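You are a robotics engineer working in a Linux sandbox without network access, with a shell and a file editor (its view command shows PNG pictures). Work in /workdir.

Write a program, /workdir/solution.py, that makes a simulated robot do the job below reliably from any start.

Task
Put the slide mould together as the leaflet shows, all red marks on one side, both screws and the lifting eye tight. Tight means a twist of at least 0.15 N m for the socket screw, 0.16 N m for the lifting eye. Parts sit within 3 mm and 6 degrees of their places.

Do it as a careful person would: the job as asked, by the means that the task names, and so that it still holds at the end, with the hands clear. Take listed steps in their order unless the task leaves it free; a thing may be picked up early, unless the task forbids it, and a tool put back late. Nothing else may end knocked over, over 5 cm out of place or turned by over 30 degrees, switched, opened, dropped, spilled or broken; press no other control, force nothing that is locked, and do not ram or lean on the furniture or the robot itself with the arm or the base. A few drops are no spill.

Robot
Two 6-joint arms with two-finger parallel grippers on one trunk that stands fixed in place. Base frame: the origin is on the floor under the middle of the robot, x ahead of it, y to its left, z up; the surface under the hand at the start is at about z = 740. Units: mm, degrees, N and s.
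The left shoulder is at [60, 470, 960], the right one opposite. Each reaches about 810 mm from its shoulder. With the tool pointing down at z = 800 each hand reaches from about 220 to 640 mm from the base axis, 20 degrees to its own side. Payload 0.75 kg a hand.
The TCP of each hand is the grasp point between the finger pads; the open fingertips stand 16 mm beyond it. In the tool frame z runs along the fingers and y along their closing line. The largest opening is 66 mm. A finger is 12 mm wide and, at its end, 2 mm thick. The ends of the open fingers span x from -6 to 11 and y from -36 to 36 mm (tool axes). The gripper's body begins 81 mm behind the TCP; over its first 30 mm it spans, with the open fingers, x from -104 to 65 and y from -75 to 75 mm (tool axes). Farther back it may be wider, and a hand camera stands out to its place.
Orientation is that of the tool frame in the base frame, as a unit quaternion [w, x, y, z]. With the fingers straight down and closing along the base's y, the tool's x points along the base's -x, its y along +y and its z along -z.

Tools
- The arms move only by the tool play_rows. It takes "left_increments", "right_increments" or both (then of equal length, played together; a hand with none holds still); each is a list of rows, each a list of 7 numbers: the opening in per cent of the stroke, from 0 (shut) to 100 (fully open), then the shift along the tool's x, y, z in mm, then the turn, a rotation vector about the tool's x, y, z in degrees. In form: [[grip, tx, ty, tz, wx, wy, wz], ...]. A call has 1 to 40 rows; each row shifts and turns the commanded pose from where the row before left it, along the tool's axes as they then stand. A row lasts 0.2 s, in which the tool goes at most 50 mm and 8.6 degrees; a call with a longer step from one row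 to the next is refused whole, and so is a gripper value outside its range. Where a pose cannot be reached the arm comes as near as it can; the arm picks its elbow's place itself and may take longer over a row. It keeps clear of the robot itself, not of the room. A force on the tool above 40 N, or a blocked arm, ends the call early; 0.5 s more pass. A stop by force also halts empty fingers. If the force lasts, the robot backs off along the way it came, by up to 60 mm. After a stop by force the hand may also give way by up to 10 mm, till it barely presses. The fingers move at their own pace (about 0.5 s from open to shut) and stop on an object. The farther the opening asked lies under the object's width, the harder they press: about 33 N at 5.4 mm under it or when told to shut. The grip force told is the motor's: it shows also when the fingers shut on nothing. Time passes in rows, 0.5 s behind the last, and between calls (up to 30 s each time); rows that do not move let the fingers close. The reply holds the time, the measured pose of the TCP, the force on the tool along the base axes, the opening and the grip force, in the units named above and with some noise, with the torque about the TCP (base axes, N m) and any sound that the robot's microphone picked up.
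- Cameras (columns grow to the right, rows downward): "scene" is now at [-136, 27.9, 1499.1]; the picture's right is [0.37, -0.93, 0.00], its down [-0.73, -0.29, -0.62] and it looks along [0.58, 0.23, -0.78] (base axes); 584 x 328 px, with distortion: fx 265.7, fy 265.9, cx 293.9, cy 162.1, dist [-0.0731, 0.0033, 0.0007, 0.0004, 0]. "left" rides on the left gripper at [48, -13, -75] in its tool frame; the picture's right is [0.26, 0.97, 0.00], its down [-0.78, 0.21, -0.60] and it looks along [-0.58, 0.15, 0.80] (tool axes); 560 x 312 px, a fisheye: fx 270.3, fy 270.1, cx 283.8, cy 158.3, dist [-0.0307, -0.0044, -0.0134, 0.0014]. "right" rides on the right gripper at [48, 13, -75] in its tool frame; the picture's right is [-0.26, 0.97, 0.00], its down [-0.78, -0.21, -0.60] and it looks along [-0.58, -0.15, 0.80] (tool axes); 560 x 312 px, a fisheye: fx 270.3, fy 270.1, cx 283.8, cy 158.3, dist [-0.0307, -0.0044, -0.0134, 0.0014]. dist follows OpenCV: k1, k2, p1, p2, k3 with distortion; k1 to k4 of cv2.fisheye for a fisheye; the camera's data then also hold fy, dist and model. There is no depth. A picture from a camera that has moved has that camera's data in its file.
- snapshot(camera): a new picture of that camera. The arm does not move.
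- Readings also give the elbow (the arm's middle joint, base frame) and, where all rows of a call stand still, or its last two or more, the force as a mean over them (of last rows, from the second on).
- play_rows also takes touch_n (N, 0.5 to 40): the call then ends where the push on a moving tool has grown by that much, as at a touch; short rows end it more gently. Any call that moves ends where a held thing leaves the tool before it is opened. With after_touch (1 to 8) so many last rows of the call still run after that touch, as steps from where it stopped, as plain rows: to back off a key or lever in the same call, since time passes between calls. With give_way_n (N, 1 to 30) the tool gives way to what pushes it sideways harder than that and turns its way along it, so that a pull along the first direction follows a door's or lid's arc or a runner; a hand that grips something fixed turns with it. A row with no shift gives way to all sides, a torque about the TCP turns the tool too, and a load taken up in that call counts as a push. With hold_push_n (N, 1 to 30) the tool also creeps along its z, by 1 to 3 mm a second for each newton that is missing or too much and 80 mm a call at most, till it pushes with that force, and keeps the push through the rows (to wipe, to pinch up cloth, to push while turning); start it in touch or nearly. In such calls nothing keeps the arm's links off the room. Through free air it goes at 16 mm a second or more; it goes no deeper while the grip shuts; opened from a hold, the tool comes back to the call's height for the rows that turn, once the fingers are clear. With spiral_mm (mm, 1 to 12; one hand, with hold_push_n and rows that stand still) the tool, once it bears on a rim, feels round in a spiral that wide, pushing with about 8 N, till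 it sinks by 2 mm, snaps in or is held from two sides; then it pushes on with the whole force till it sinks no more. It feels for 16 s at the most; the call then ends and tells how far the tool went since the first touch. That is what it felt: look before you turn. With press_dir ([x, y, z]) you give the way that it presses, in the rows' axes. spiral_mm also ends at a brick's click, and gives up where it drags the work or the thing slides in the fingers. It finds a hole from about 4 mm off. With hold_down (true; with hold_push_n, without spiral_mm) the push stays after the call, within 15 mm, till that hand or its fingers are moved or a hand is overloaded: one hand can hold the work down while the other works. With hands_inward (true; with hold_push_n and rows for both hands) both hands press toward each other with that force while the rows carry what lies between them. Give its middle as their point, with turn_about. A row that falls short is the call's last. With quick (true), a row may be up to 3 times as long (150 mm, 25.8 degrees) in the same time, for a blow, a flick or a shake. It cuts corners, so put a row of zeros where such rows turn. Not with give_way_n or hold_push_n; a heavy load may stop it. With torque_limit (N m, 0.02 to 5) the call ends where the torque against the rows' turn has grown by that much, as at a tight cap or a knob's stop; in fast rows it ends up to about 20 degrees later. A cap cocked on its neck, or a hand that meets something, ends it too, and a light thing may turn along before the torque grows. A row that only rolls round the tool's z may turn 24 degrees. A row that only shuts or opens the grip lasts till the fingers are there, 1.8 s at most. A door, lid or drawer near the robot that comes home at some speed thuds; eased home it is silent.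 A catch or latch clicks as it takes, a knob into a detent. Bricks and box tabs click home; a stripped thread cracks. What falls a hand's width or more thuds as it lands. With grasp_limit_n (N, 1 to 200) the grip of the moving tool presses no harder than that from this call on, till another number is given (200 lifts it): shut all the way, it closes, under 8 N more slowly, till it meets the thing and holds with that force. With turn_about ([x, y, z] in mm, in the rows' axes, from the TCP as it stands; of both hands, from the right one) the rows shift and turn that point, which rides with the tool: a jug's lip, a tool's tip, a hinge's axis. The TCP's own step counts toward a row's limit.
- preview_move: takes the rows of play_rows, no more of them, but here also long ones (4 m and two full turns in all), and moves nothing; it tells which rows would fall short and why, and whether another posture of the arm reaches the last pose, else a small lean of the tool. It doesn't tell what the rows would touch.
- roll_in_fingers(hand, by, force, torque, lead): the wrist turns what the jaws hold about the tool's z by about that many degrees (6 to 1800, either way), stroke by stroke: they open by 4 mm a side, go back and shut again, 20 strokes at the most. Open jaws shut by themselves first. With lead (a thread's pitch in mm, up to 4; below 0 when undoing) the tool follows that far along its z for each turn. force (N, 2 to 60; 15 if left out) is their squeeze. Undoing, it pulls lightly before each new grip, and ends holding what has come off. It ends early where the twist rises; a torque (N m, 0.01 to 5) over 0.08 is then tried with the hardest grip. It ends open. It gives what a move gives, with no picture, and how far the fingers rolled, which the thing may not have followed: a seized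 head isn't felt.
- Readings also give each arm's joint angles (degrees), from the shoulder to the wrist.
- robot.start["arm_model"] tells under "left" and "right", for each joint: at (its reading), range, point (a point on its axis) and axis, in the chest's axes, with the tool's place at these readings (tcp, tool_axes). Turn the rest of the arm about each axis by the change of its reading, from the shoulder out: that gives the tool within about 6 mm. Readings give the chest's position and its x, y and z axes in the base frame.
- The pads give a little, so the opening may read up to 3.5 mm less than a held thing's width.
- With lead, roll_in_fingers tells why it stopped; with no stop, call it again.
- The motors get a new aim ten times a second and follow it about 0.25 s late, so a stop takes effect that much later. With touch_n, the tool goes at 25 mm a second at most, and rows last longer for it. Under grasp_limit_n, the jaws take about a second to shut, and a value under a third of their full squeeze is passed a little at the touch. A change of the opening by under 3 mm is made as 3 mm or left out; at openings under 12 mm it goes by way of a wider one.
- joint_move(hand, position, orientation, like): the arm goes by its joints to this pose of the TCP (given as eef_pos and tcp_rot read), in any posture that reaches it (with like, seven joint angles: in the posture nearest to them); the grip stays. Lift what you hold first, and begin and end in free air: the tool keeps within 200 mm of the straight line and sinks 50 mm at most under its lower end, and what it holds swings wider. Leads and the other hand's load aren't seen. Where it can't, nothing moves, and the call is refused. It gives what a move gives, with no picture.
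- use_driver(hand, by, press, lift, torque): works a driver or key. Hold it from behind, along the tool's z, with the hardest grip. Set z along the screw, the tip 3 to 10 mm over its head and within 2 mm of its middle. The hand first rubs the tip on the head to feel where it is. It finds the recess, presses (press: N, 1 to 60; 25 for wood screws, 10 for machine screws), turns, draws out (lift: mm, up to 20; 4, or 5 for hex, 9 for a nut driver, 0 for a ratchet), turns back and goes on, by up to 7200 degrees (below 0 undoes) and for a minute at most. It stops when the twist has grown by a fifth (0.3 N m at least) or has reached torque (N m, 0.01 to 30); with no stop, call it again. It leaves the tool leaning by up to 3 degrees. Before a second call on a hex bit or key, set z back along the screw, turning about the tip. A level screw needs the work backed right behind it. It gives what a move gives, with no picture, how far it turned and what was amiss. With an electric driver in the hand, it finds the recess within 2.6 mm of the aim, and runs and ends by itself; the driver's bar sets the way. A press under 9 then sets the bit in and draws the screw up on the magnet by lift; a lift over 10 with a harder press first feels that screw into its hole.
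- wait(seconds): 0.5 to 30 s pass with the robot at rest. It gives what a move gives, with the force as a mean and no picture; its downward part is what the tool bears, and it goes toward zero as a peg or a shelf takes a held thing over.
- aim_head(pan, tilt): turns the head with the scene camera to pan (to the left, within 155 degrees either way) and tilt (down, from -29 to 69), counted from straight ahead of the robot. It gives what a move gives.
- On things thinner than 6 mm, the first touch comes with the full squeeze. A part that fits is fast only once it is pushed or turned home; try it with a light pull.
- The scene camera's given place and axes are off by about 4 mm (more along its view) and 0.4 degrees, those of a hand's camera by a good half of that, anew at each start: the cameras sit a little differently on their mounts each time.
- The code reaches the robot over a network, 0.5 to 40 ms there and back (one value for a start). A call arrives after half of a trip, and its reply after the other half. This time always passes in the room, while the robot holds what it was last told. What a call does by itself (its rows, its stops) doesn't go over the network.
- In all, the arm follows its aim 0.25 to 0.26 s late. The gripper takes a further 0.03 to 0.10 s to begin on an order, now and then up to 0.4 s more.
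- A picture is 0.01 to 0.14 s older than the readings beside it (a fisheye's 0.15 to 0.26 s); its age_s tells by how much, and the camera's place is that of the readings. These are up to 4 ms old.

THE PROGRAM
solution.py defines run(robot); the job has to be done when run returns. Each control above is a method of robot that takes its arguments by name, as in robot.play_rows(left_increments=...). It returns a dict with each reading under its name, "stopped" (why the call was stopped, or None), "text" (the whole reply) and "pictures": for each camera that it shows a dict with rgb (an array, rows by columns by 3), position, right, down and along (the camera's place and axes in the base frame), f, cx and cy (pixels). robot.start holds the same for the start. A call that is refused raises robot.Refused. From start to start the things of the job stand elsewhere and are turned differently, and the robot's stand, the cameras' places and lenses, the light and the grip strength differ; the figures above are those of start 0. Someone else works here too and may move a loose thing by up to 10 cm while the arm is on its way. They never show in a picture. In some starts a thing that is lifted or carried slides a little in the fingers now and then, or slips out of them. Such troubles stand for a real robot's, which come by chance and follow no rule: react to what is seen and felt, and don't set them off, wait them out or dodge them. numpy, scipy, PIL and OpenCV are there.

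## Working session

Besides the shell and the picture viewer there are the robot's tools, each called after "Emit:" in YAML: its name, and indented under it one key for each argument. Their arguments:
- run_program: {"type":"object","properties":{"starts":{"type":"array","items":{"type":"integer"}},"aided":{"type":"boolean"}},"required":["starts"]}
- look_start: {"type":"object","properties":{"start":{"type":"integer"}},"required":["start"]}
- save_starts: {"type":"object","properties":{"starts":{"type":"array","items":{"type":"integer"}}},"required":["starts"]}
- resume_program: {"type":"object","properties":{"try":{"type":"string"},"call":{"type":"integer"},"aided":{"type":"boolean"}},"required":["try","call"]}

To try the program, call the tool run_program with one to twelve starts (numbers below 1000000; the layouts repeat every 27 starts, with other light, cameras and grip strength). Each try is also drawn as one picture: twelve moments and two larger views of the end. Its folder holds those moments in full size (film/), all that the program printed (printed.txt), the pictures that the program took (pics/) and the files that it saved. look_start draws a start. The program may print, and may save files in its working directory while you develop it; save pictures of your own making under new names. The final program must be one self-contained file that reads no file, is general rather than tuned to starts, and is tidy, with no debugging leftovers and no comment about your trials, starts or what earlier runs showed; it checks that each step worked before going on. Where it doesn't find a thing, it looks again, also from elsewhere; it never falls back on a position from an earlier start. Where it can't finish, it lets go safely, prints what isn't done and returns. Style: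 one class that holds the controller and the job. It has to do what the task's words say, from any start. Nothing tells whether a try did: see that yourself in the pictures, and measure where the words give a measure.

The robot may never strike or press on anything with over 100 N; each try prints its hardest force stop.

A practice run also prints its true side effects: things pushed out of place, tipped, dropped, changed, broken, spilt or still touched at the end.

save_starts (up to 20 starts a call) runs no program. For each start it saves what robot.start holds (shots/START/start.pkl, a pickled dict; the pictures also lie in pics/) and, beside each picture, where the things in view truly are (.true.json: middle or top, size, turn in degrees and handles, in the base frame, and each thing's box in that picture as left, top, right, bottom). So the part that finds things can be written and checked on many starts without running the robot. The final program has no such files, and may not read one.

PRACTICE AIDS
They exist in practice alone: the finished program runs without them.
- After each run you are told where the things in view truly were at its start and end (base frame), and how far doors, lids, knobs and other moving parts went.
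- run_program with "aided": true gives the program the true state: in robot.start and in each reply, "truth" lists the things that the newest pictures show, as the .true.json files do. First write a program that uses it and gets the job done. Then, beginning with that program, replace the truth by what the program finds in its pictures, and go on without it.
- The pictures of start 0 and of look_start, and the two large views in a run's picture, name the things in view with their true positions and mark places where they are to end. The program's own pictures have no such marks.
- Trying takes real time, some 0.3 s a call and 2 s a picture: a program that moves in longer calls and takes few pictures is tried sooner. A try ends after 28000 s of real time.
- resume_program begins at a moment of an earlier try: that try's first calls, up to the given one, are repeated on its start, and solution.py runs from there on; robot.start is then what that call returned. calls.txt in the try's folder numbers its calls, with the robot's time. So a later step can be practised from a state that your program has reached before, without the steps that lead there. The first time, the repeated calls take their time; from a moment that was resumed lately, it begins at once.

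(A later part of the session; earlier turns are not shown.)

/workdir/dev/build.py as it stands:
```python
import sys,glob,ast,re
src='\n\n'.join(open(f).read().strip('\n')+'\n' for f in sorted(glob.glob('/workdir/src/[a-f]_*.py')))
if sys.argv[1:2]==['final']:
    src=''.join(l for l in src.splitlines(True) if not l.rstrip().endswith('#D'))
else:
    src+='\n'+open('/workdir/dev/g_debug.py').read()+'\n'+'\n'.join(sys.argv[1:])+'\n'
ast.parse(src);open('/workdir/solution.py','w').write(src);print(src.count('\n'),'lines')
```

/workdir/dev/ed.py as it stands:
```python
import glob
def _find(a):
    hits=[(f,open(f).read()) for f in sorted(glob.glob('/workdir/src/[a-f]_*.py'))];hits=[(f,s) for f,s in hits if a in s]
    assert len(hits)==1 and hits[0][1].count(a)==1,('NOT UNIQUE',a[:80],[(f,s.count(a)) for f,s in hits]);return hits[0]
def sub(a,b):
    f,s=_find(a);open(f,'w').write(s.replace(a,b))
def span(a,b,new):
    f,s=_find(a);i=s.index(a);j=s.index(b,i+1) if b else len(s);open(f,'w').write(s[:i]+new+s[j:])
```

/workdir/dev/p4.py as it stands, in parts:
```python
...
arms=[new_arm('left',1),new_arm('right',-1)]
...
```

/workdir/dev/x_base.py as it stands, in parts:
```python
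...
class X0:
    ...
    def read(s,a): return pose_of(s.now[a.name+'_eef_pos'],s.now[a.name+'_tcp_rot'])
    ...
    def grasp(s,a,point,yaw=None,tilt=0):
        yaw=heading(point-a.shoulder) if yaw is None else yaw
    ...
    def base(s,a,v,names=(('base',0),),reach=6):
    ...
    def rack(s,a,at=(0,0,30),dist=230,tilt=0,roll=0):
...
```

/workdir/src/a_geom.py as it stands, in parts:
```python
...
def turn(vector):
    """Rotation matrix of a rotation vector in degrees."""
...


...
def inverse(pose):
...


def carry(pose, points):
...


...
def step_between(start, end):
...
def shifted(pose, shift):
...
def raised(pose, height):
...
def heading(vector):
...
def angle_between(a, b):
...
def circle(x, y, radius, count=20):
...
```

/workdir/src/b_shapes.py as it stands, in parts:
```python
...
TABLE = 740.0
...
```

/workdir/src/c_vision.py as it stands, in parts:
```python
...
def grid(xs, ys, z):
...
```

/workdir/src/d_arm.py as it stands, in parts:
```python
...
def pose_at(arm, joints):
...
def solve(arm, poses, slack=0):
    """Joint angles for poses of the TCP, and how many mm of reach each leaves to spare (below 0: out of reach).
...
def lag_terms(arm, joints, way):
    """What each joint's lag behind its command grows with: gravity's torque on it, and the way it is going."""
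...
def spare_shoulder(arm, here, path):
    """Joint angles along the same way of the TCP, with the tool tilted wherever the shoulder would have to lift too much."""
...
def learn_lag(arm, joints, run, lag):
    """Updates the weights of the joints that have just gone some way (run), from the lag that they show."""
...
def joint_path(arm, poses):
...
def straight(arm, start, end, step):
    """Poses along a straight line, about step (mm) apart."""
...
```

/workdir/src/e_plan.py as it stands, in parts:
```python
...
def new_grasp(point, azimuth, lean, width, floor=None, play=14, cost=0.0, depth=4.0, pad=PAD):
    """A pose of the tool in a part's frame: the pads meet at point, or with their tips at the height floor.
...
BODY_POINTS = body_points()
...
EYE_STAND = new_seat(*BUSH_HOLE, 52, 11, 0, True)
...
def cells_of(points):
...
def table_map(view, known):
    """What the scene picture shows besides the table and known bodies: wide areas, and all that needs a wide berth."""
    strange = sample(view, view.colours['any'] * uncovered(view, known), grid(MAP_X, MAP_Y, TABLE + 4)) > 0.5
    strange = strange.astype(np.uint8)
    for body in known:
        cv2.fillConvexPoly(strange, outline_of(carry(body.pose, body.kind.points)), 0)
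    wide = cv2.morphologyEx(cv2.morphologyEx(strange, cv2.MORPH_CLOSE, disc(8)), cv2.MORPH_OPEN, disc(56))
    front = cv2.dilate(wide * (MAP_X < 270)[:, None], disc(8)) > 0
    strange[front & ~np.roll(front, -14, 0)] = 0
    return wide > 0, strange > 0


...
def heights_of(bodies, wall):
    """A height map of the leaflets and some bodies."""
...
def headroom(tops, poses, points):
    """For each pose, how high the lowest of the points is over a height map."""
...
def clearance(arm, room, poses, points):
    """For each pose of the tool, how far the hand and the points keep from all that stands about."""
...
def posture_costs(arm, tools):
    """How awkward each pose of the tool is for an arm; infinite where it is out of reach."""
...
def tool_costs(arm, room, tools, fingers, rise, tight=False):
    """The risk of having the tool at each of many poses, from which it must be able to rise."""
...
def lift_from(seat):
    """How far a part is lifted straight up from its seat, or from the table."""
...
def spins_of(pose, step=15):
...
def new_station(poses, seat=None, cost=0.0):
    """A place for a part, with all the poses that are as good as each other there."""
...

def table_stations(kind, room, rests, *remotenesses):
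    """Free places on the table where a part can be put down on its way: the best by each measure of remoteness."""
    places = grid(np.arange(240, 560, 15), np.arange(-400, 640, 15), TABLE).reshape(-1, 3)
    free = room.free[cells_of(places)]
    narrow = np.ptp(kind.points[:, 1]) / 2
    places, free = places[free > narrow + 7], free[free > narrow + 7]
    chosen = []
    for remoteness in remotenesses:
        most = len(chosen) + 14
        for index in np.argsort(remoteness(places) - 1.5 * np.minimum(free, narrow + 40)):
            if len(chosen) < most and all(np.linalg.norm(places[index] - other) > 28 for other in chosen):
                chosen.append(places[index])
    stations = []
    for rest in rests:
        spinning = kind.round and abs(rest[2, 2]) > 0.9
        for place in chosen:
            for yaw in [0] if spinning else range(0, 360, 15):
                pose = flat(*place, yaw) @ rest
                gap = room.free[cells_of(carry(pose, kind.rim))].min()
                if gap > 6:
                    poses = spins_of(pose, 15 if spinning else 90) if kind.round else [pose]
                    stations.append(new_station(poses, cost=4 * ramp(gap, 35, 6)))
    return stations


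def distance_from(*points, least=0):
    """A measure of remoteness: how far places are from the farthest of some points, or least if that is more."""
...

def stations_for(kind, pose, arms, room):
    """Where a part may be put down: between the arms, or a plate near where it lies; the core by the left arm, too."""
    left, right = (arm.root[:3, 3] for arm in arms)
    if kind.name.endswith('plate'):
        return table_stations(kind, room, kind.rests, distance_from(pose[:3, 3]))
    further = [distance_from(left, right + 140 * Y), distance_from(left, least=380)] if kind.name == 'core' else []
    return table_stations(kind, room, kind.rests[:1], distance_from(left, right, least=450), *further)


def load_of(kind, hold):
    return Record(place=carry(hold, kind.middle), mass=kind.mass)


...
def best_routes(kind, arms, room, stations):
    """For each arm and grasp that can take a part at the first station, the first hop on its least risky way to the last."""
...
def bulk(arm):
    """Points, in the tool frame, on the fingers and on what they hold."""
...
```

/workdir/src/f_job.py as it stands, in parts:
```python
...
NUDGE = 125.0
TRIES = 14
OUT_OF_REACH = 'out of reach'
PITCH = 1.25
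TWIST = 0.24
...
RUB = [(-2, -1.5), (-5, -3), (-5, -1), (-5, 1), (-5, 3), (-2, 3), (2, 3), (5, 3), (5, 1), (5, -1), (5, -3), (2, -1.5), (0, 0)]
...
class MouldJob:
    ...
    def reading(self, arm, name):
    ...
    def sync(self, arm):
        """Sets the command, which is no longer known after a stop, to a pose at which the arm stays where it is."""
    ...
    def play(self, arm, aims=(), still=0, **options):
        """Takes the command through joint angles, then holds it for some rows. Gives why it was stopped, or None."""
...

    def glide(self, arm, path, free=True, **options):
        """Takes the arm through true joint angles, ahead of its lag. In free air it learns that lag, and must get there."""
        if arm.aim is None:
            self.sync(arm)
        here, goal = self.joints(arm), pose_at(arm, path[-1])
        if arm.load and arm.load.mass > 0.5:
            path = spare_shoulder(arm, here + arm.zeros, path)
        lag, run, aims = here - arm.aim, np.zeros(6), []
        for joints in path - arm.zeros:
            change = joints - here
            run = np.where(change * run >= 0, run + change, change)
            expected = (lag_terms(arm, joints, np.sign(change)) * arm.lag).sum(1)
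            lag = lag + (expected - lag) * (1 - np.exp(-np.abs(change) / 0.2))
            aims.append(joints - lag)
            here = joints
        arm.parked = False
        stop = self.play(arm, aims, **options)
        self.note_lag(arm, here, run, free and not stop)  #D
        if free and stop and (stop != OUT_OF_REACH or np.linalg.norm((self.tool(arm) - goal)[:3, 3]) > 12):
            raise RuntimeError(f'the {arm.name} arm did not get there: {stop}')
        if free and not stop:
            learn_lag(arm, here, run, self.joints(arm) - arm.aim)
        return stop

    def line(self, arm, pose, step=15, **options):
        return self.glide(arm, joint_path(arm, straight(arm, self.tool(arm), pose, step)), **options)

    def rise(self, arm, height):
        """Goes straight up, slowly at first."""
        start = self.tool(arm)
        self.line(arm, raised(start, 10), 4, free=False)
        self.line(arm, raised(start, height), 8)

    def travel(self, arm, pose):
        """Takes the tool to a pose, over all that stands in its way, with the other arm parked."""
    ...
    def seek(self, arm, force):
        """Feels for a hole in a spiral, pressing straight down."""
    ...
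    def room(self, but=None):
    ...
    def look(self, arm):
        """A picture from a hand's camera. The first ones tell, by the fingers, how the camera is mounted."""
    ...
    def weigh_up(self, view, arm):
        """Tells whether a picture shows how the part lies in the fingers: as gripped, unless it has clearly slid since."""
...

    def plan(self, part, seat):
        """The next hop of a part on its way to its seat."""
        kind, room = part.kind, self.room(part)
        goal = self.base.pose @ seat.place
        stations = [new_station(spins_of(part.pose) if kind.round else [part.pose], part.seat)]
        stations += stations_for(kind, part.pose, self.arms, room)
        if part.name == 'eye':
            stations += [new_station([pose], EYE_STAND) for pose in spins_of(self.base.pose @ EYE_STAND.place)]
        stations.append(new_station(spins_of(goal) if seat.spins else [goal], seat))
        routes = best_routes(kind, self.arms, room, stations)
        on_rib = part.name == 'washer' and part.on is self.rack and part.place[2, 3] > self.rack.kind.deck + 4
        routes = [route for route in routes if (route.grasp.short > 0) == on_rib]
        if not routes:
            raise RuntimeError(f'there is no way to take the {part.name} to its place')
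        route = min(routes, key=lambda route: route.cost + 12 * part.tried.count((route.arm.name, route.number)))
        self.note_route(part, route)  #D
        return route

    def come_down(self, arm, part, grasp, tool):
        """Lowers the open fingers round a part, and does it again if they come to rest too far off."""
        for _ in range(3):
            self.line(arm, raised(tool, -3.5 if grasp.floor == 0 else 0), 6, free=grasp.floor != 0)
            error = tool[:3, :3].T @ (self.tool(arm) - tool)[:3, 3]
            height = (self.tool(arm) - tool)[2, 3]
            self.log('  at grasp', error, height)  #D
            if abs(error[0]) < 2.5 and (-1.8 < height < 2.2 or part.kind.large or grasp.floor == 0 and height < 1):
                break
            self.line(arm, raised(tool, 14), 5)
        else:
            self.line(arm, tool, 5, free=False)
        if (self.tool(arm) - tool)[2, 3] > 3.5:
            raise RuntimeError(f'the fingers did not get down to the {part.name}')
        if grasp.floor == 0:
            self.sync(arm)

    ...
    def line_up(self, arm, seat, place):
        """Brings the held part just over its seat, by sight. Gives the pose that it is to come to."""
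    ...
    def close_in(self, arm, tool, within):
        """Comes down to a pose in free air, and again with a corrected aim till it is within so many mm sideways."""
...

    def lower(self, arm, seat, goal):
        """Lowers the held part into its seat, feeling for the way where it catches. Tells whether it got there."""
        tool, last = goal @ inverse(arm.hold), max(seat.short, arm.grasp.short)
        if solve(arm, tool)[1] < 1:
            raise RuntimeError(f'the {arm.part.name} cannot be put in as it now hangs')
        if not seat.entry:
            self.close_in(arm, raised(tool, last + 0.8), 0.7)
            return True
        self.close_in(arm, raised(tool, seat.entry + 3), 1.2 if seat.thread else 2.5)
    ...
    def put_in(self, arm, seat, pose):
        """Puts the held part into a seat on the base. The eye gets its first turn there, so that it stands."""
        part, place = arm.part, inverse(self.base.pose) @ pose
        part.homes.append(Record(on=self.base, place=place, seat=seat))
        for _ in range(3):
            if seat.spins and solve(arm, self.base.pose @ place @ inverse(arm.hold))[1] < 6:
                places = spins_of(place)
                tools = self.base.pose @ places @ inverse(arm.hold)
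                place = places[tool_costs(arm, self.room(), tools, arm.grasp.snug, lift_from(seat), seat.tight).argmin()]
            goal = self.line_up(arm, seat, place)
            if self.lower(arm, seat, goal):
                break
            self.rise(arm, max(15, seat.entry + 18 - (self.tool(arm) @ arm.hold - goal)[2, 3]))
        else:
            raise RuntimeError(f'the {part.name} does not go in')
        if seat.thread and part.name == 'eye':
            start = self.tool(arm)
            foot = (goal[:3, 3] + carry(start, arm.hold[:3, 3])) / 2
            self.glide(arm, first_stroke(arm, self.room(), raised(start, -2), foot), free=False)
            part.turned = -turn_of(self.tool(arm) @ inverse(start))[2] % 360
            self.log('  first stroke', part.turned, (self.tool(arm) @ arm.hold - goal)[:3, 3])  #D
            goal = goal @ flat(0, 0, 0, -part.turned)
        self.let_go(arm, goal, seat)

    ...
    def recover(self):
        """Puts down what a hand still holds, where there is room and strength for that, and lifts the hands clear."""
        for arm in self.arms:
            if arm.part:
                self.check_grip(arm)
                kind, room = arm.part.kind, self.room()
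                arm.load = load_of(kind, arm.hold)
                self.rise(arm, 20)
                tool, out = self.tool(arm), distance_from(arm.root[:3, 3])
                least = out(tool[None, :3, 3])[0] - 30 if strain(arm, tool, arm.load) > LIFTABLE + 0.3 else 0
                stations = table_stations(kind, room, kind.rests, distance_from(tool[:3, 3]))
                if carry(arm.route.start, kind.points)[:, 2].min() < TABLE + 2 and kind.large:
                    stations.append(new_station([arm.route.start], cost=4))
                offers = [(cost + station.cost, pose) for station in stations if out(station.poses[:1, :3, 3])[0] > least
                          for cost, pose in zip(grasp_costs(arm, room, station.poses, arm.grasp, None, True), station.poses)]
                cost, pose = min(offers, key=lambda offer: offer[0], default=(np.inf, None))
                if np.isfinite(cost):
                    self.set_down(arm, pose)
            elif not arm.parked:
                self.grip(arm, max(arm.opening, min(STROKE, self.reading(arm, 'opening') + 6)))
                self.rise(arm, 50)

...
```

```bash
cd /workdir && cat > /tmp/e2.py <<'EOF'
exec(open('/workdir/dev/ed.py').read())
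span("    def glide(self, arm, path, free=True, **options):", "    def line(self, arm, pose", '''    def glide(self, arm, path, free=True, **options):
        """Takes the arm through true joint angles, ahead of its lag. In free air it learns that lag, and must get there."""
        if arm.aim is None:
            self.sync(arm)
        here, goal = self.joints(arm), pose_at(arm, path[-1])
        if arm.load and arm.load.mass > 0.5:
            eased = spare_shoulder(arm, here + arm.zeros, path)
            gaps = [clearance(arm, self.room(), np.array([pose_at(arm, joints) for joints in way]), bulk(arm)) for way in (path, eased)]
            if free and (gaps[1] < np.minimum(0, gaps[0] - 6)).any():
                raise RuntimeError(f'the {arm.part.name} is too heavy to be carried there')
            path = eased
        lag, run, aims = here - arm.aim, np.zeros(6), []
        for joints in path - arm.zeros:
            change = joints - here
            run = np.where(change * run >= 0, run + change, change)
            expected = (lag_terms(arm, joints, np.sign(change)) * arm.lag).sum(1)
            lag = lag + (expected - lag) * (1 - np.exp(-np.abs(change) / 0.2))
            aims.append(joints - lag)
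            here = joints
        arm.parked = False
        stop = self.play(arm, aims, **options)
        self.note_lag(arm, here, run, free and not stop)  #D
        if free and stop and (stop != OUT_OF_REACH or np.linalg.norm((self.tool(arm) - goal)[:3, 3]) > 12):
            raise RuntimeError(f'the {arm.name} arm did not get there: {stop}')
        if free and not stop:
            learn_lag(arm, here, run, self.joints(arm) - arm.aim)
        return stop

    def sink(self, arm, level, lag):
        """Goes on straight down to a level, with the lag that the joints have had on the way down so far."""
        start = self.tool(arm)
        self.play(arm, joint_path(arm, straight(arm, start, raised(start, level - start[2, 3]), 3)) - arm.zeros - lag)

''')
span("    def lower(self, arm, seat, goal):", "        if seat.thread and part.name == 'eye':", '''    def lower(self, arm, seat, goal, searching):
        """Lowers the held part into its seat; tells whether it got there. searching: it feels for the way at the rim."""
        part, tool, last = arm.part, goal @ inverse(arm.hold), max(seat.short, arm.grasp.short)
        if solve(arm, tool)[1] < 1:
            raise RuntimeError(f'the {part.name} cannot be put in as it now hangs')
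        if not seat.entry:
            self.close_in(arm, raised(tool, last + 0.8), 0.6)
            return True
        self.close_in(arm, raised(tool, seat.entry + 3), 1.0 if part.kind.large else 0.6)
        self.log('  over seat', step_between(goal, self.tool(arm) @ arm.hold))  #D
        arm.bumped, lag, load = True, self.joints(arm) - arm.aim, arm.load
        for depth in [*np.arange(seat.entry - 6, last + 2, -10), last]:
            final, at_rim = depth == last, (self.tool(arm) - tool)[2, 3] > seat.entry - 2
            if final and not last and part.kind.large:
                arm.load = None
                self.line(arm, raised(tool, -2.5), 3, free=False)
            else:
                self.sink(arm, tool[2, 3] + min(depth, seat.entry - 6) - 1.5 * (final and not last), lag)
            gap = (self.tool(arm) - tool)[:3, 3]
            self.log('  lowered to', depth, gap, self.reading(arm, 'ft_force'))  #D
            limit = min(depth + 3.5, seat.entry - 2.2)
            if final and part.name == 'core':
                limit = 2.2
                if gap[2] > 1:
                    corners = [carry(goal, (x, y, -2.5)) - goal[:3, 3] for x, y in RUB]
                    self.glide(arm, joint_path(arm, [shifted(tool, corner) for corner in corners]), free=False)
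            elif gap[2] > limit and (searching or not at_rim):
                self.seek(arm, 8)
                lag = self.joints(arm) - arm.aim
            gap = (self.tool(arm) - tool)[:3, 3]
            self.log('  then', gap)  #D
            if gap[2] > limit or np.hypot(*gap[:2]) > 6:
                arm.load = load
                return False
            if gap[2] < last + 1:
                break
            tool = shifted(tool, gap * (1, 1, 0))
        return part.name not in ('pin', 'screw', 'eye') or self.stands(arm, seat, goal)

    def stands(self, arm, seat, goal):
        """Looks whether a long part is upright in its hole, and has not just given way in the fingers."""
        self.weigh_up(self.look(arm), arm)
        pose = self.tool(arm) @ arm.hold
        gap = (pose - goal)[:3, 3]
        self.log('  stands', gap, angle_between(pose[:3, 2], Z))  #D
        return angle_between(pose[:3, 2], Z) < 7 and np.hypot(*gap[:2]) < 5 and gap[2] < max(3, seat.entry - 8)

    def put_in(self, arm, seat, pose):
        """Puts the held part into a seat on the base. The eye gets its first turn there, so that it stands."""
        part, place = arm.part, inverse(self.base.pose) @ pose
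        part.homes.append(Record(on=self.base, place=place, seat=seat))
        for ahead, aside, searching in PECKS[-3:] if part.kind.large else PECKS:
            if seat.spins and solve(arm, self.base.pose @ place @ inverse(arm.hold))[1] < 6:
                places = spins_of(place)
                tools = self.base.pose @ places @ inverse(arm.hold)
                place = places[tool_costs(arm, self.room(), tools, arm.grasp.snug, lift_from(seat), seat.tight).argmin()]
            goal = self.line_up(arm, seat, place)
            peck = turn(Z * heading(self.tool(arm)[:3, 1])) @ (aside, ahead, 0)
            if self.lower(arm, seat, shifted(goal, peck), searching):
                break
            self.rise(arm, max(15, seat.entry + 18 - (self.tool(arm) @ arm.hold - goal)[2, 3]))
        else:
            raise RuntimeError(f'the {part.name} does not go in')
''')
sub("RUB = [", "PECKS = [(0, 0, False)] * 2 + [(1.4, 0, False), (-1.4, 0, False), (0, 1.4, False), (0, -1.4, False)] + [(0, 0, True)] * 3\nRUB = [")
EOF
python3 /tmp/e2.py && cat dev/p4.py | head -60
```

```text
import os
exec(open('dev/lib.py').read())
arms=[new_arm('left',1),new_arm('right',-1)]
def world(i):
    T=TRUTH[i];W={}
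    for k in ('base','top plate','cavity plate','core','insert','bush'): W[k]=[flat(*T[k][0]['centre'][:2],TABLE,T[k][0]['yaw'])]
    W['eye']=[flat(*T['eye'][0]['centre'][:2],TABLE,T['eye'][0]['yaw'])@KINDS['eye'].rests[0]]
    K=tpose(T['size plug'][0])@flat(-25,50,-22);W['rack']=[K]
    for n,p in RACKED: W.setdefault(n,[]).append(K@frame(p))
    return [Record(name=k,shape=SHAPES[k],kind=KINDS[k],pose=P,done=False) for k,L in W.items() for P in L]
maps=[]
for i in map(int,sys.argv[1:] or range(27)):
    W=world(i);v,H=survey(i);B=[b for b in W if b.name in('base','top plate','cavity plate','core')];f=fit(v,B,v.pose,(6,6,8,.5,.5,.5),12);v.pose=v.pose@inverse(f.pose)@v.pose
    wide,strange=table_map(v,W);wall=back_wall(wide);base=W[0];s='%2d '%i;t=time.time()
    for name,seat in STEPS:
        part=next(b for b in W if b.name==name and not b.done);kind=KINDS[name];s+=' |'+name[:2];on=None
        if os.environ.get('ONLY') and name[:2] not in os.environ['ONLY'].split(): part.pose=base.pose@seat.place;part.done=True;s=s[:-4];continue
        for hop in range(6):
            room=new_room([b for b in W if b is not part],wall,strange)
            if not maps or maps[-1][0]!=i: maps.append((i,room))
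            goal=base.pose@seat.place
            st=[new_station(spins_of(part.pose) if kind.round else [part.pose],on)]+stations_for(kind,part.pose,arms,room)
            if name=='eye': st+=[new_station([P],EYE_STAND) for P in spins_of(base.pose@EYE_STAND.place)]
            st.append(new_station(spins_of(goal) if seat.spins else [goal],seat))
            r=min(best_routes(kind,arms,room,st),key=lambda r:r.cost,default=None)
            if r is None: s+=' NONE';part.pose=goal;break
            s+=' %s%d'%(r.arm.name[0].upper(),angle_between((r.start@r.grasp.pose)[:3,2],-Z))+('(%d)'%r.cost if hop==0 else '');part.pose=r.end;on=r.seat
            if kind.mass>.5:
                a=r.arm;a.part,a.grasp,a.hold=part,r.grasp,inverse(r.grasp.held);a.load=load_of(kind,a.hold);T=r.start@r.grasp.pose;sh=best_slide(a,room,T);s+='[%.1f'%strain(a,T,a.load)+('>%.1f]'%strain(a,shifted(T,sh),a.load) if sh.any() else ']')+('w' if r.grasp.opening==66 and name=='cavity plate' else '')
            if r.seat is seat: break
        part.done=True
    print(s,'%ds'%(time.time()-t),flush=True)
```

```bash
cd /workdir && cat > /tmp/e3.py <<'EOF'
exec(open('/workdir/dev/ed.py').read())
span("            if final and not last and part.kind.large:\n", "            gap = (self.tool(arm) - tool)[:3, 3]\n            self.log('  lowered to'", '''            if final and not last and part.kind.large:
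                arm.load = lag = None
            if lag is None:
                self.line(arm, raised(tool, depth - 2.5 * (final and not last)), 3, free=False)
            else:
                self.sink(arm, tool[2, 3] + min(depth, seat.entry - 6) - 1.5 * (final and not last), lag)
''')
sub("""                self.seek(arm, 8)
                lag = self.joints(arm) - arm.aim
""", """                self.seek(arm, 8)
                lag = None
""")
EOF
python3 /tmp/e3.py && (python3 dev/p4.py 7 19 17 8 & python3 dev/p4.py 10 14 20 24; wait) 2>&1 | cut -c1-420; cat dev/why.py | head -40
```

```text
 7  |in R6(21) L0 |si R6(15) L0 |da R6(15) L0 |pi R18(11) |pi R6(14) L0 |pi R6(15) L6 |pi R0(14) L0 |ca L7(8)[8.6] |co R12(64)[10.5] L24[13.7>13.3] |to L0(7)[11.5] |ey R0(23) L40 L0 |bu L12(9) |wa R6(19) L0 |wa R6(19) L0 |sc R0(14) L0 |sc R0(14) L0 13s
10  |in L18(22) |si R0(15) L0 |da R0(15) L0 |pi R0(14) L0 |pi R0(14) L0 |pi R6(7) |pi R12(8) |ca L13(14)[7.6] |co R12(23)[9.7] L12[12.0>11.9] |to L0(7)[10.6] |ey R30(22) L40 L6 |bu R6(14) L0 |wa R0(18) L0 |wa R0(18) L0 |sc R0(14) L0 |sc R0(14) L0 15s
19  |in L12(20) |si R0(18) L12 |da R0(21) L18 |pi R24(21) L0 |pi R18(22) L18 |pi R24(14) |pi R36(30) |ca L7(11)[8.8] |co R30(48)[10.1] L24[11.9>11.8] |to L24(24)[14.2>11.8] |ey R0(31) L40 L30 |bu R12(17) L12 |wa R0(23) L6 |wa R0(63) L24 |sc R12(18) L6 |sc R6(29) L24 13s
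14  |in R6(29) L0 |si R0(15) L0 |da R0(15) L6 |pi R6(14) L0 |pi R0(14) L6 |pi R6(7) |pi R12(10) |ca L0(24)[7.3]w |co R0(40)[9.9] L24[12.9>12.5] |to L0(8)[12.0>11.9] |ey R10(24) L50 L12 |bu R24(21) L0 |wa R0(18) L0 |wa R0(27) L12 |sc R0(14) L0 |sc R0(17) L12 17s
17  |in L12(12) |si R0(15) L0 |da R0(15) L0 |pi R24(17) |pi R18(19) L0 |pi R12(21) L18 |pi R6(16) L12 |ca L7(9)[8.5] |co R6(17)[12.0>11.9] L0[11.5] |to L0(7)[12.6>11.9] |ey R0(25) L40 L12 |bu NONE |wa L24(18) |wa R0(18) L0 |sc R18(19) L0 |sc R12(16) L0 22s
20  |in L18(24) |si R0(15) L0 |da R0(15) L0 |pi R12(9) |pi R0(14) L0 |pi R0(14) L6 |pi R0(14) L0 |ca L7(8)[8.5] |co R0(23)[10.8] L6[12.3>12.1] |to L0(7)[12.1>11.8] |ey R0(25) L40 L0 |bu L18(11) |wa R0(18) L0 |wa R0(18) L0 |sc R0(14) L0 |sc R0(14) L0 18s
 8  |in L6(19) |si R0(15) L0 |da R0(15) L0 |pi R24(25) L0 |pi R18(19) L0 |pi R12(15) L0 |pi R6(14) L0 |ca L7(7)[9.8] |co R6(17)[11.4] L0[11.7] |to L0(7)[12.6>11.8] |ey R49(65) L40 L0 |bu R42(36) L0 |wa L24(20) |wa R0(18) L0 |sc R18(19) L0 |sc R12(16) L0 21s
24  |in L0(10) |si R0(15) L0 |da R0(15) L0 |pi R24(22) L0 |pi R18(18) L0 |pi R12(15) L0 |pi R6(16) L12 |ca L9(13)[9.4] |co L18(13)[14.5>11.8] |to L0(7)[13.0>11.9] |ey R30(22) L40 L6 |bu R0(14) L0 |wa L24(16) |wa R0(18) L0 |sc R12(18) L0 |sc R6(14) L0 21s
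# why.py layout name : why each grasp of a part at its start place fails
src=open('/workdir/dev/p4.py').read().split('maps=[]')[0];exec(src)
i,name=int(sys.argv[1]),sys.argv[2]
W=world(i);v,H=survey(i);B=[b for b in W if b.name in('base','top plate','cavity plate','core')];f=fit(v,B,v.pose,(6,6,8,.5,.5,.5),12);v.pose=v.pose@inverse(f.pose)@v.pose
wide,strange=table_map(v,W);wall=back_wall(wide);base=W[0]
for n,seat in STEPS:
    p=next(b for b in W if b.name==n and not b.done)
    if n==name: break
    p.pose=base.pose@seat.place;p.done=True
room=new_room([b for b in W if b is not p],wall,strange);out=[]
for a in arms:
  for k,g in enumerate(p.kind.grasps):
    for P in (spins_of(p.pose) if p.kind.round else [p.pose]):
        T=(P@g.pose)[None];j,sp=solve(a,T)
        if T[0,2,2]>-.4 or sp[0]<-25: continue
        out.append((grasp_costs(a,room,P[None],g,None,False)[0],a.name[0],k,int(angle_between(T[0,:3,2],-Z)),'spare %d/%d'%(sp[0],solve(a,raised_all(T,45))[1][0]),'post %.1f'%posture_costs(a,T)[0],'sunk %.1f'%-headroom(room.near,T,g.fingers)[0],'low %.1f'%(spread_over(T,g.fingers)[...,2].min()-TABLE),'body %d'%headroom(room.wide,T,BODY_POINTS)[0],j[0].round().astype(int)))
out=[o for o in out if o[4].split()[1][:2]!='-1']
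for o in sorted(out,key=lambda o:(o[0],o[5]=='post inf',-int(o[8].split()[1])))[:int(sys.argv[3]) if len(sys.argv)>3 else 6]: print('%.1f'%o[0],*o[1:])
im=np.clip((room.near-TABLE)*3,0,255).astype(np.uint8);im=cv2.cvtColor(im,cv2.COLOR_GRAY2BGR);c=cells_of(carry(p.pose,p.kind.points));im[c]=(0,0,255)
cv2.imwrite(f'v/why{i}.png',im[::-1,::-1][:380,100:650])
```

```bash
cd /workdir && cat > dev/map.py <<'EOF'
# map.py layout name : free-space picture at that step, with the stations
src=open('/workdir/dev/why.py').read().split('out=[]')[0].replace(";out=[]","");exec(src.rstrip(';'))
tops=heights_of([b for b in W if b is not p],wall)
im=np.zeros(room.free.shape+(3,),np.uint8);im[...,1]=np.clip(room.free*3,0,200);im[room.free==0]=(60,60,60);im[strange]=(0,120,160);im[tops>TABLE+1]=(200,200,200);im[wall>0]=(160,80,0)
im[cells_of(carry(p.pose,p.kind.rim))]=(0,0,255)
for s in stations_for(p.kind,p.pose,arms,room): im[cells_of(s.poses[0][:3,3])]=(255,255,0)
im=cv2.resize(im[::-1,::-1][50:400,80:650],None,fx=1.6,fy=1.6,interpolation=cv2.INTER_NEAREST)
for a in arms:
    c=(int((850-a.root[1,3])/2-80)*16//10,int((900-60)/2-50)*16//10);cv2.circle(im,c,int(510*.8),(255,0,255))
cv2.imwrite('v/map.png',im)
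EOF
python3 dev/map.py 7 core
```

```text
(no output)
```

View /workdir/v/map.png

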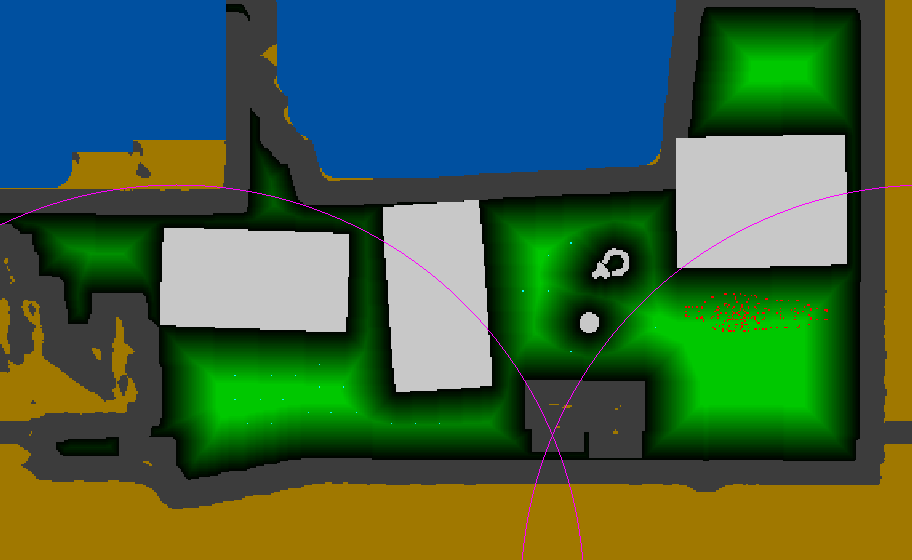

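```bash
cd /workdir && cat > /tmp/e4.py <<'EOF'
exec(open('/workdir/dev/ed.py').read())
sub('''def table_stations(kind, room, rests, *remotenesses):
    """Free places on the table where a part can be put down on its way: the best by each measure of remoteness."""
    places = grid(np.arange(240, 560, 15), np.arange(-400, 640, 15), TABLE).reshape(-1, 3)
''','''def table_stations(kind, room, rests, remotenesses, spacing=30):
    """Free places on the table where a part can be put down on its way: the best by each measure of remoteness."""
    places = grid(np.arange(240, 560, spacing / 2), np.arange(-400, 640, spacing / 2), TABLE).reshape(-1, 3)
''')
sub('''    chosen = []
    for remoteness in remotenesses:
        most = len(chosen) + 14
        for index in np.argsort(remoteness(places) - 1.5 * np.minimum(free, narrow + 40)):
            if len(chosen) < most and all(np.linalg.norm(places[index] - other) > 28 for other in chosen):
                chosen.append(places[index])
''','''    chosen, left = [], np.ones(len(places), bool)
    for remoteness in remotenesses:
        most = len(chosen) + 12600 / spacing ** 2
        for index in np.argsort(remoteness(places) - 1.5 * np.minimum(free, narrow + 40)):
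            if len(chosen) < most and left[index]:
                chosen.append(places[index])
                left &= np.linalg.norm(places - places[index], axis=1) > spacing - 2
''')
span("def stations_for(kind, pose, arms, room):", "def load_of(", '''def stations_for(kind, pose, arms, room, spacing):
    """Where a part may be put down: between the arms, or a plate near where it lies; the core by the left arm, too."""
    left, right = (arm.root[:3, 3] for arm in arms)
    if kind.name.endswith('plate'):
        return table_stations(kind, room, kind.rests, [distance_from(pose[:3, 3])], spacing)
    further = [distance_from(left, right + 140 * Y), distance_from(left, least=380)] if kind.name == 'core' else []
    return table_stations(kind, room, kind.rests[:1], [distance_from(left, right, least=450), *further], spacing)


''')
sub("table_stations(kind, room, kind.rests, distance_from(tool[:3, 3]))", "table_stations(kind, room, kind.rests, [distance_from(tool[:3, 3])])")
span("    def plan(self, part, seat):", "    def come_down(", '''    def plan(self, part, seat):
        """The next hop of a part on its way to its seat. Where the way is risky, more places on the table are tried."""
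        kind, room = part.kind, self.room(part)
        goal = self.base.pose @ seat.place
        on_rib = part.name == 'washer' and part.on is self.rack and part.place[2, 3] > self.rack.kind.deck + 4
        routes = []
        for spacing in (30, 10):
            stations = [new_station(spins_of(part.pose, spacing // 2) if kind.round else [part.pose], part.seat)]
            stations += stations_for(kind, part.pose, self.arms, room, spacing)
            if part.name == 'eye':
                stations += [new_station([pose], EYE_STAND) for pose in spins_of(self.base.pose @ EYE_STAND.place)]
            stations.append(new_station(spins_of(goal, spacing // 2) if seat.spins else [goal], seat))
            routes += [route for route in best_routes(kind, self.arms, room, stations) if (route.grasp.short > 0) == on_rib]
            if any(route.cost < RISKY for route in routes):
                break
        if not routes:
            raise RuntimeError(f'there is no way to take the {part.name} to its place')
        route = min(routes, key=lambda route: route.cost + 12 * part.tried.count((route.arm.name, route.number)))
        self.note_route(part, route)  #D
        return route

''')
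sub("TRIES = 14\n", "TRIES = 14\nRISKY = 45.0\n")
sub("~np.roll(front, -14, 0)", "~np.roll(front, -16, 0)")
s=open('/workdir/dev/p4.py').read()
i=s.index("            st=[new_station(");j=s.index("            if r is None")
s=s[:i]+'''            R=[]
            for sp in (30,10):
                st=[new_station(spins_of(part.pose,sp//2) if kind.round else [part.pose],on)]+stations_for(kind,part.pose,arms,room,sp)
                if name=='eye': st+=[new_station([P],EYE_STAND) for P in spins_of(base.pose@EYE_STAND.place)]
                st.append(new_station(spins_of(goal,sp//2) if seat.spins else [goal],seat))
                R+=[r for r in best_routes(kind,arms,room,st) if (r.grasp.short>0)==(name=='washer' and hop==0)]
                if any(r.cost<45 for r in R): break
                s+=' *'
            r=min(R,key=lambda r:r.cost,default=None)
            if r and os.environ.get('V'): s+=str(r.end[:2,3].round())
'''+s[j:]
open('/workdir/dev/p4.py','w').write(s)
EOF
python3 /tmp/e4.py && sed -i 's/stations_for(p.kind,p.pose,arms,room)/stations_for(p.kind,p.pose,arms,room,30)/' dev/map.py && (V=1 ONLY="co" python3 dev/p4.py 7 19 14 & V=1 ONLY="bu ey wa" python3 dev/p4.py 17 8 19; wait) 2>&1 | cut -c1-420
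```

```text
 7  |co *[265. 135.] R18(33)[10.6][429. 143.] L0[9.7] 2s
19  |co * *[415.  50.] R18(46)[10.1][561.  98.] L18[12.7>11.8] 5s
14  |co[285. -55.] R0(40)[9.9][480.  82.] L24[12.9>12.5] 0s
17  |ey[352.  18.] R0(25)[416. 130.] L40[543. 103.] L12 |bu * * NONE |wa[450.  76.] L24(18) |wa[330.   5.] R0(18)[470. 166.] L0 12s
 8  |ey * *[272. -82.] R49(65)[416. 194.] L40[405. 324.] L0 |bu[345.  35.] R42(36)[416. 194.] L0 |wa[458. 243.] L24(20) |wa[330.   5.] R0(18)[366. 235.] L0 28s
19  |ey[400. -92.] R0(31)[566. 143.] L40[552.  13.] L30 |bu[285. -85.] R0(16)[566. 143.] L12 |wa[285. -85.] R0(23)[515. 103.] L6 |wa * *[385. -85.] R0(62) * *[607.  93.] L24 8s
```

```bash
cd /workdir && python3 dev/why.py 17 bush 14; python3 dev/map.py 17 bush; python3 dev/build.py "MAXTROUBLE=8" && (timeout 400 python3 dev/mock.py 12 "MAXTROUBLE=8" 2>&1 | tail -5 | cut -c1-600); python3 dev/build.py "MAXTROUBLE=8"
```

```text
inf l 17 42 spare 5/15 post 5.0 sunk 12.9 low 14.0 body -54 [ 37  68  42   7  29 -10]
inf l 3 42 spare 6/17 post 6.9 sunk 6.2 low 14.0 body -55 [  41   67   43  -19   30 -153]
inf l 2 48 spare 15/29 post 5.5 sunk 14.9 low 14.0 body -68 [  41   65   51  -33   19 -139]
inf l 2 48 spare 8/21 post 5.6 sunk 25.3 low 14.0 body -68 [ 33  67  47  43  27 124]
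inf l 2 48 spare 18/32 post 8.3 sunk 14.9 low 14.0 body -68 [ 37  64  53  15  15 162]
inf l 18 48 spare 5/18 post 5.3 sunk 19.2 low 14.0 body -70 [ 33  68  45  40  28 -53]
inf l 18 48 spare 16/28 post 5.1 sunk 19.2 low 14.0 body -70 [ 37  65  51  13  17 -16]
inf l 18 48 spare 13/25 post 5.2 sunk -14.0 low 14.0 body -71 [ 41  66  49 -30  21  38]
inf l 25 50 spare 17/32 post 5.6 sunk 19.3 low 12.7 body -75 [  41   65   53  -41   17 -131]
inf l 25 50 spare 9/24 post 5.6 sunk 28.6 low 12.7 body -75 [ 33  67  49  49  25 117]
inf l 26 50 spare 7/21 post 5.4 sunk 22.9 low 12.4 body -75 [ 33  67  47  47  26 -60]
inf l 26 50 spare 15/29 post 5.3 sunk -12.4 low 12.4 body -76 [ 41  65  51 -38  18  45]
inf l 19 54 spare 12/27 post 5.3 sunk 30.8 low 14.0 body -81 [ 32  66  51  62  23 -75]
inf l 0 60 spare 14/34 post 5.8 sunk 37.6 low 14.0 body -82 [32 66 57 91 22 75]
2468 lines
t=1619 cpu=142 done=10 595:the fingers lost the eye while turning it; 604:the eye is not in its place; 685:the eye is nowhere to be seen; 763:the eye is nowhere to be seen; 838:the eye is nowhere to be seen; 916:the eye is nowhere to be seen; 994:the eye is nowhere to be seen; 1072:the eye is nowhere to be seen; 1150:the eye is nowhere to be seen
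2468 lines
```

View /workdir/v/map.png

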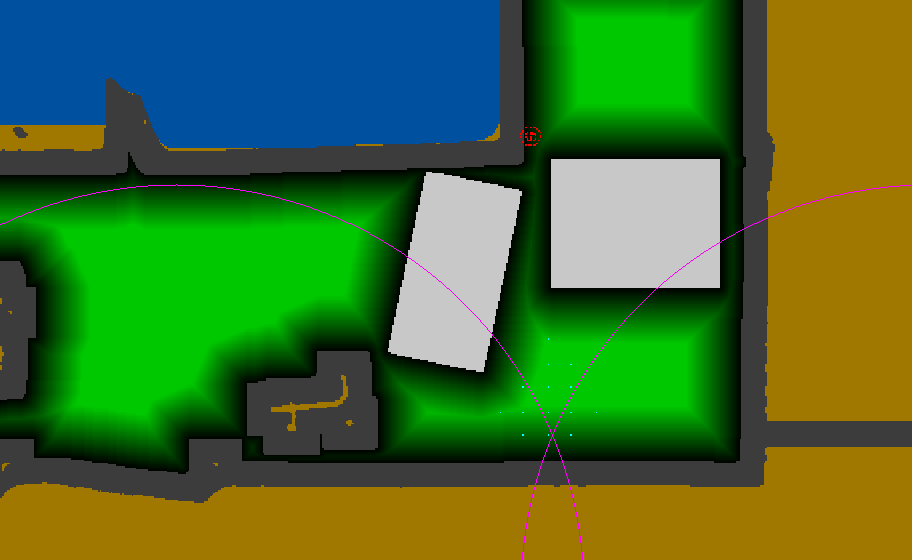

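```bash
cd /workdir && python3 dev/why.py 17 bush 400 | grep " r " | head -12; cat > /tmp/w17.py <<'EOF'
import sys;sys.argv=['x','17','bush','0']
exec(open('/workdir/dev/why.py').read())
print(p.pose[:3,3],[ (b.name,b.pose[:2,3].round()) for b in W if b.name in('screw','washer','rack')])
a=arms[1]
for lean in (42,48,54,60,66):
  for sg in (1,-1):
    for fl in (14,19):
      g=new_grasp((0,0,0),0,sg*lean,24,fl);P=spins_of(p.pose,5);T=P@g.pose;j,sp=solve(a,T)
      k=sp.argmax();print(lean*sg,fl,'spare %d'%sp[k],j[k].round(),'post',posture_costs(a,T)[k].round(1),'body',headroom(room.wide,T,BODY_POINTS)[k].round(), 'best body',[(int(s),int(h)) for s,h in zip(sp,headroom(room.wide,T,BODY_POINTS)) if s>0])
EOF
python3 /tmp/w17.py | cut -c1-250
```

```text
inf r 20 60 spare -7/11 post inf sunk -8.3 low 14.0 body -27 [ 39  72  43  57   9 -62]
inf r 20 60 spare -8/11 post inf sunk -8.3 low 14.0 body -40 [ 44  72  43 -60  11  65]
inf r 1 54 spare -9/6 post inf sunk -9.7 low 14.0 body -60 [  43   73   38  -30   17 -145]
inf r 1 54 spare -9/7 post inf sunk -9.7 low 14.0 body -60 [ 39  73  39  27  16 149]
inf r 0 60 spare -7/12 post inf sunk -3.4 low 14.0 body -76 [  44   72   45  -67   10 -108]
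inf r 0 60 spare -7/13 post inf sunk -3.4 low 14.0 body -76 [ 39  72  45  66   9 110]
[629.  26. 740.] [('rack', array([ 520., -105.])), ('screw', array([520., -30.])), ('screw', array([520., -80.])), ('washer', array([468., -30.])), ('washer', array([468., -80.]))]
42 14 spare -1 [  32.   82.   11.   37.  108. -116.] post inf body -60.0 best body []
42 19 spare -1 [  32.   81.   11.   37.  108. -116.] post inf body -55.0 best body []
-42 14 spare -1 [ 52.  82.  11. -42.  80. -96.] post inf body -55.0 best body []
-42 19 spare -1 [ 52.  82.  11. -42.  80. -96.] post inf body -50.0 best body []
48 14 spare -1 [  31.   83.   11.   42.  110. -115.] post inf body -42.0 best body []
48 19 spare -1 [  31.   82.   11.   42.  111. -115.] post inf body -37.0 best body []
-48 14 spare -1 [ 53.  84.  11. -48.  79. -93.] post inf body -68.0 best body []
-48 19 spare -1 [ 53.  83.  11. -48.  80. -93.] post inf body -63.0 best body []
54 14 spare -1 [  30.   84.   11.   47.  113. -115.] post inf body -50.0 best body []
54 19 spare -1 [  30.   83.   11.   48.  113. -115.] post inf body -45.0 best body []
-54 14 spare -1 [ 54.  85.  11. -54.  79. -90.] post inf body -84.0 best body []
-54 19 spare -1 [ 54.  85.  11. -54.  79. -90.] post inf body -79.0 best body []
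60 14 spare -1 [  30.   85.   11.   53.  115. -114.] post inf body -57.0 best body []
60 19 spare -1 [  30.   85.   11.   53.  115. -114.] post inf body -52.0 best body []
-60 14 spare -1 [ 55.  87.  11. -61.  79. -87.] post inf body -100.0 best body []
-60 19 spare -1 [ 55.  86.  11. -61.  80. -87.] post inf body -95.0 best body []
66 14 spare -1 [  29.   86.   11.   58.  117. -113.] post inf body -65.0 best body []
66 19 spare -1 [  29.   86.   11.   58.  117. -112.] post inf body -60.0 best body []
-66 14 spare -1 [ 56.  88.  11. -67.  80. -84.] post inf body -116.0 best body []
-66 19 spare -1 [ 56.  88.  11. -67.  80. -85.] post inf body -111.0 best body []
```

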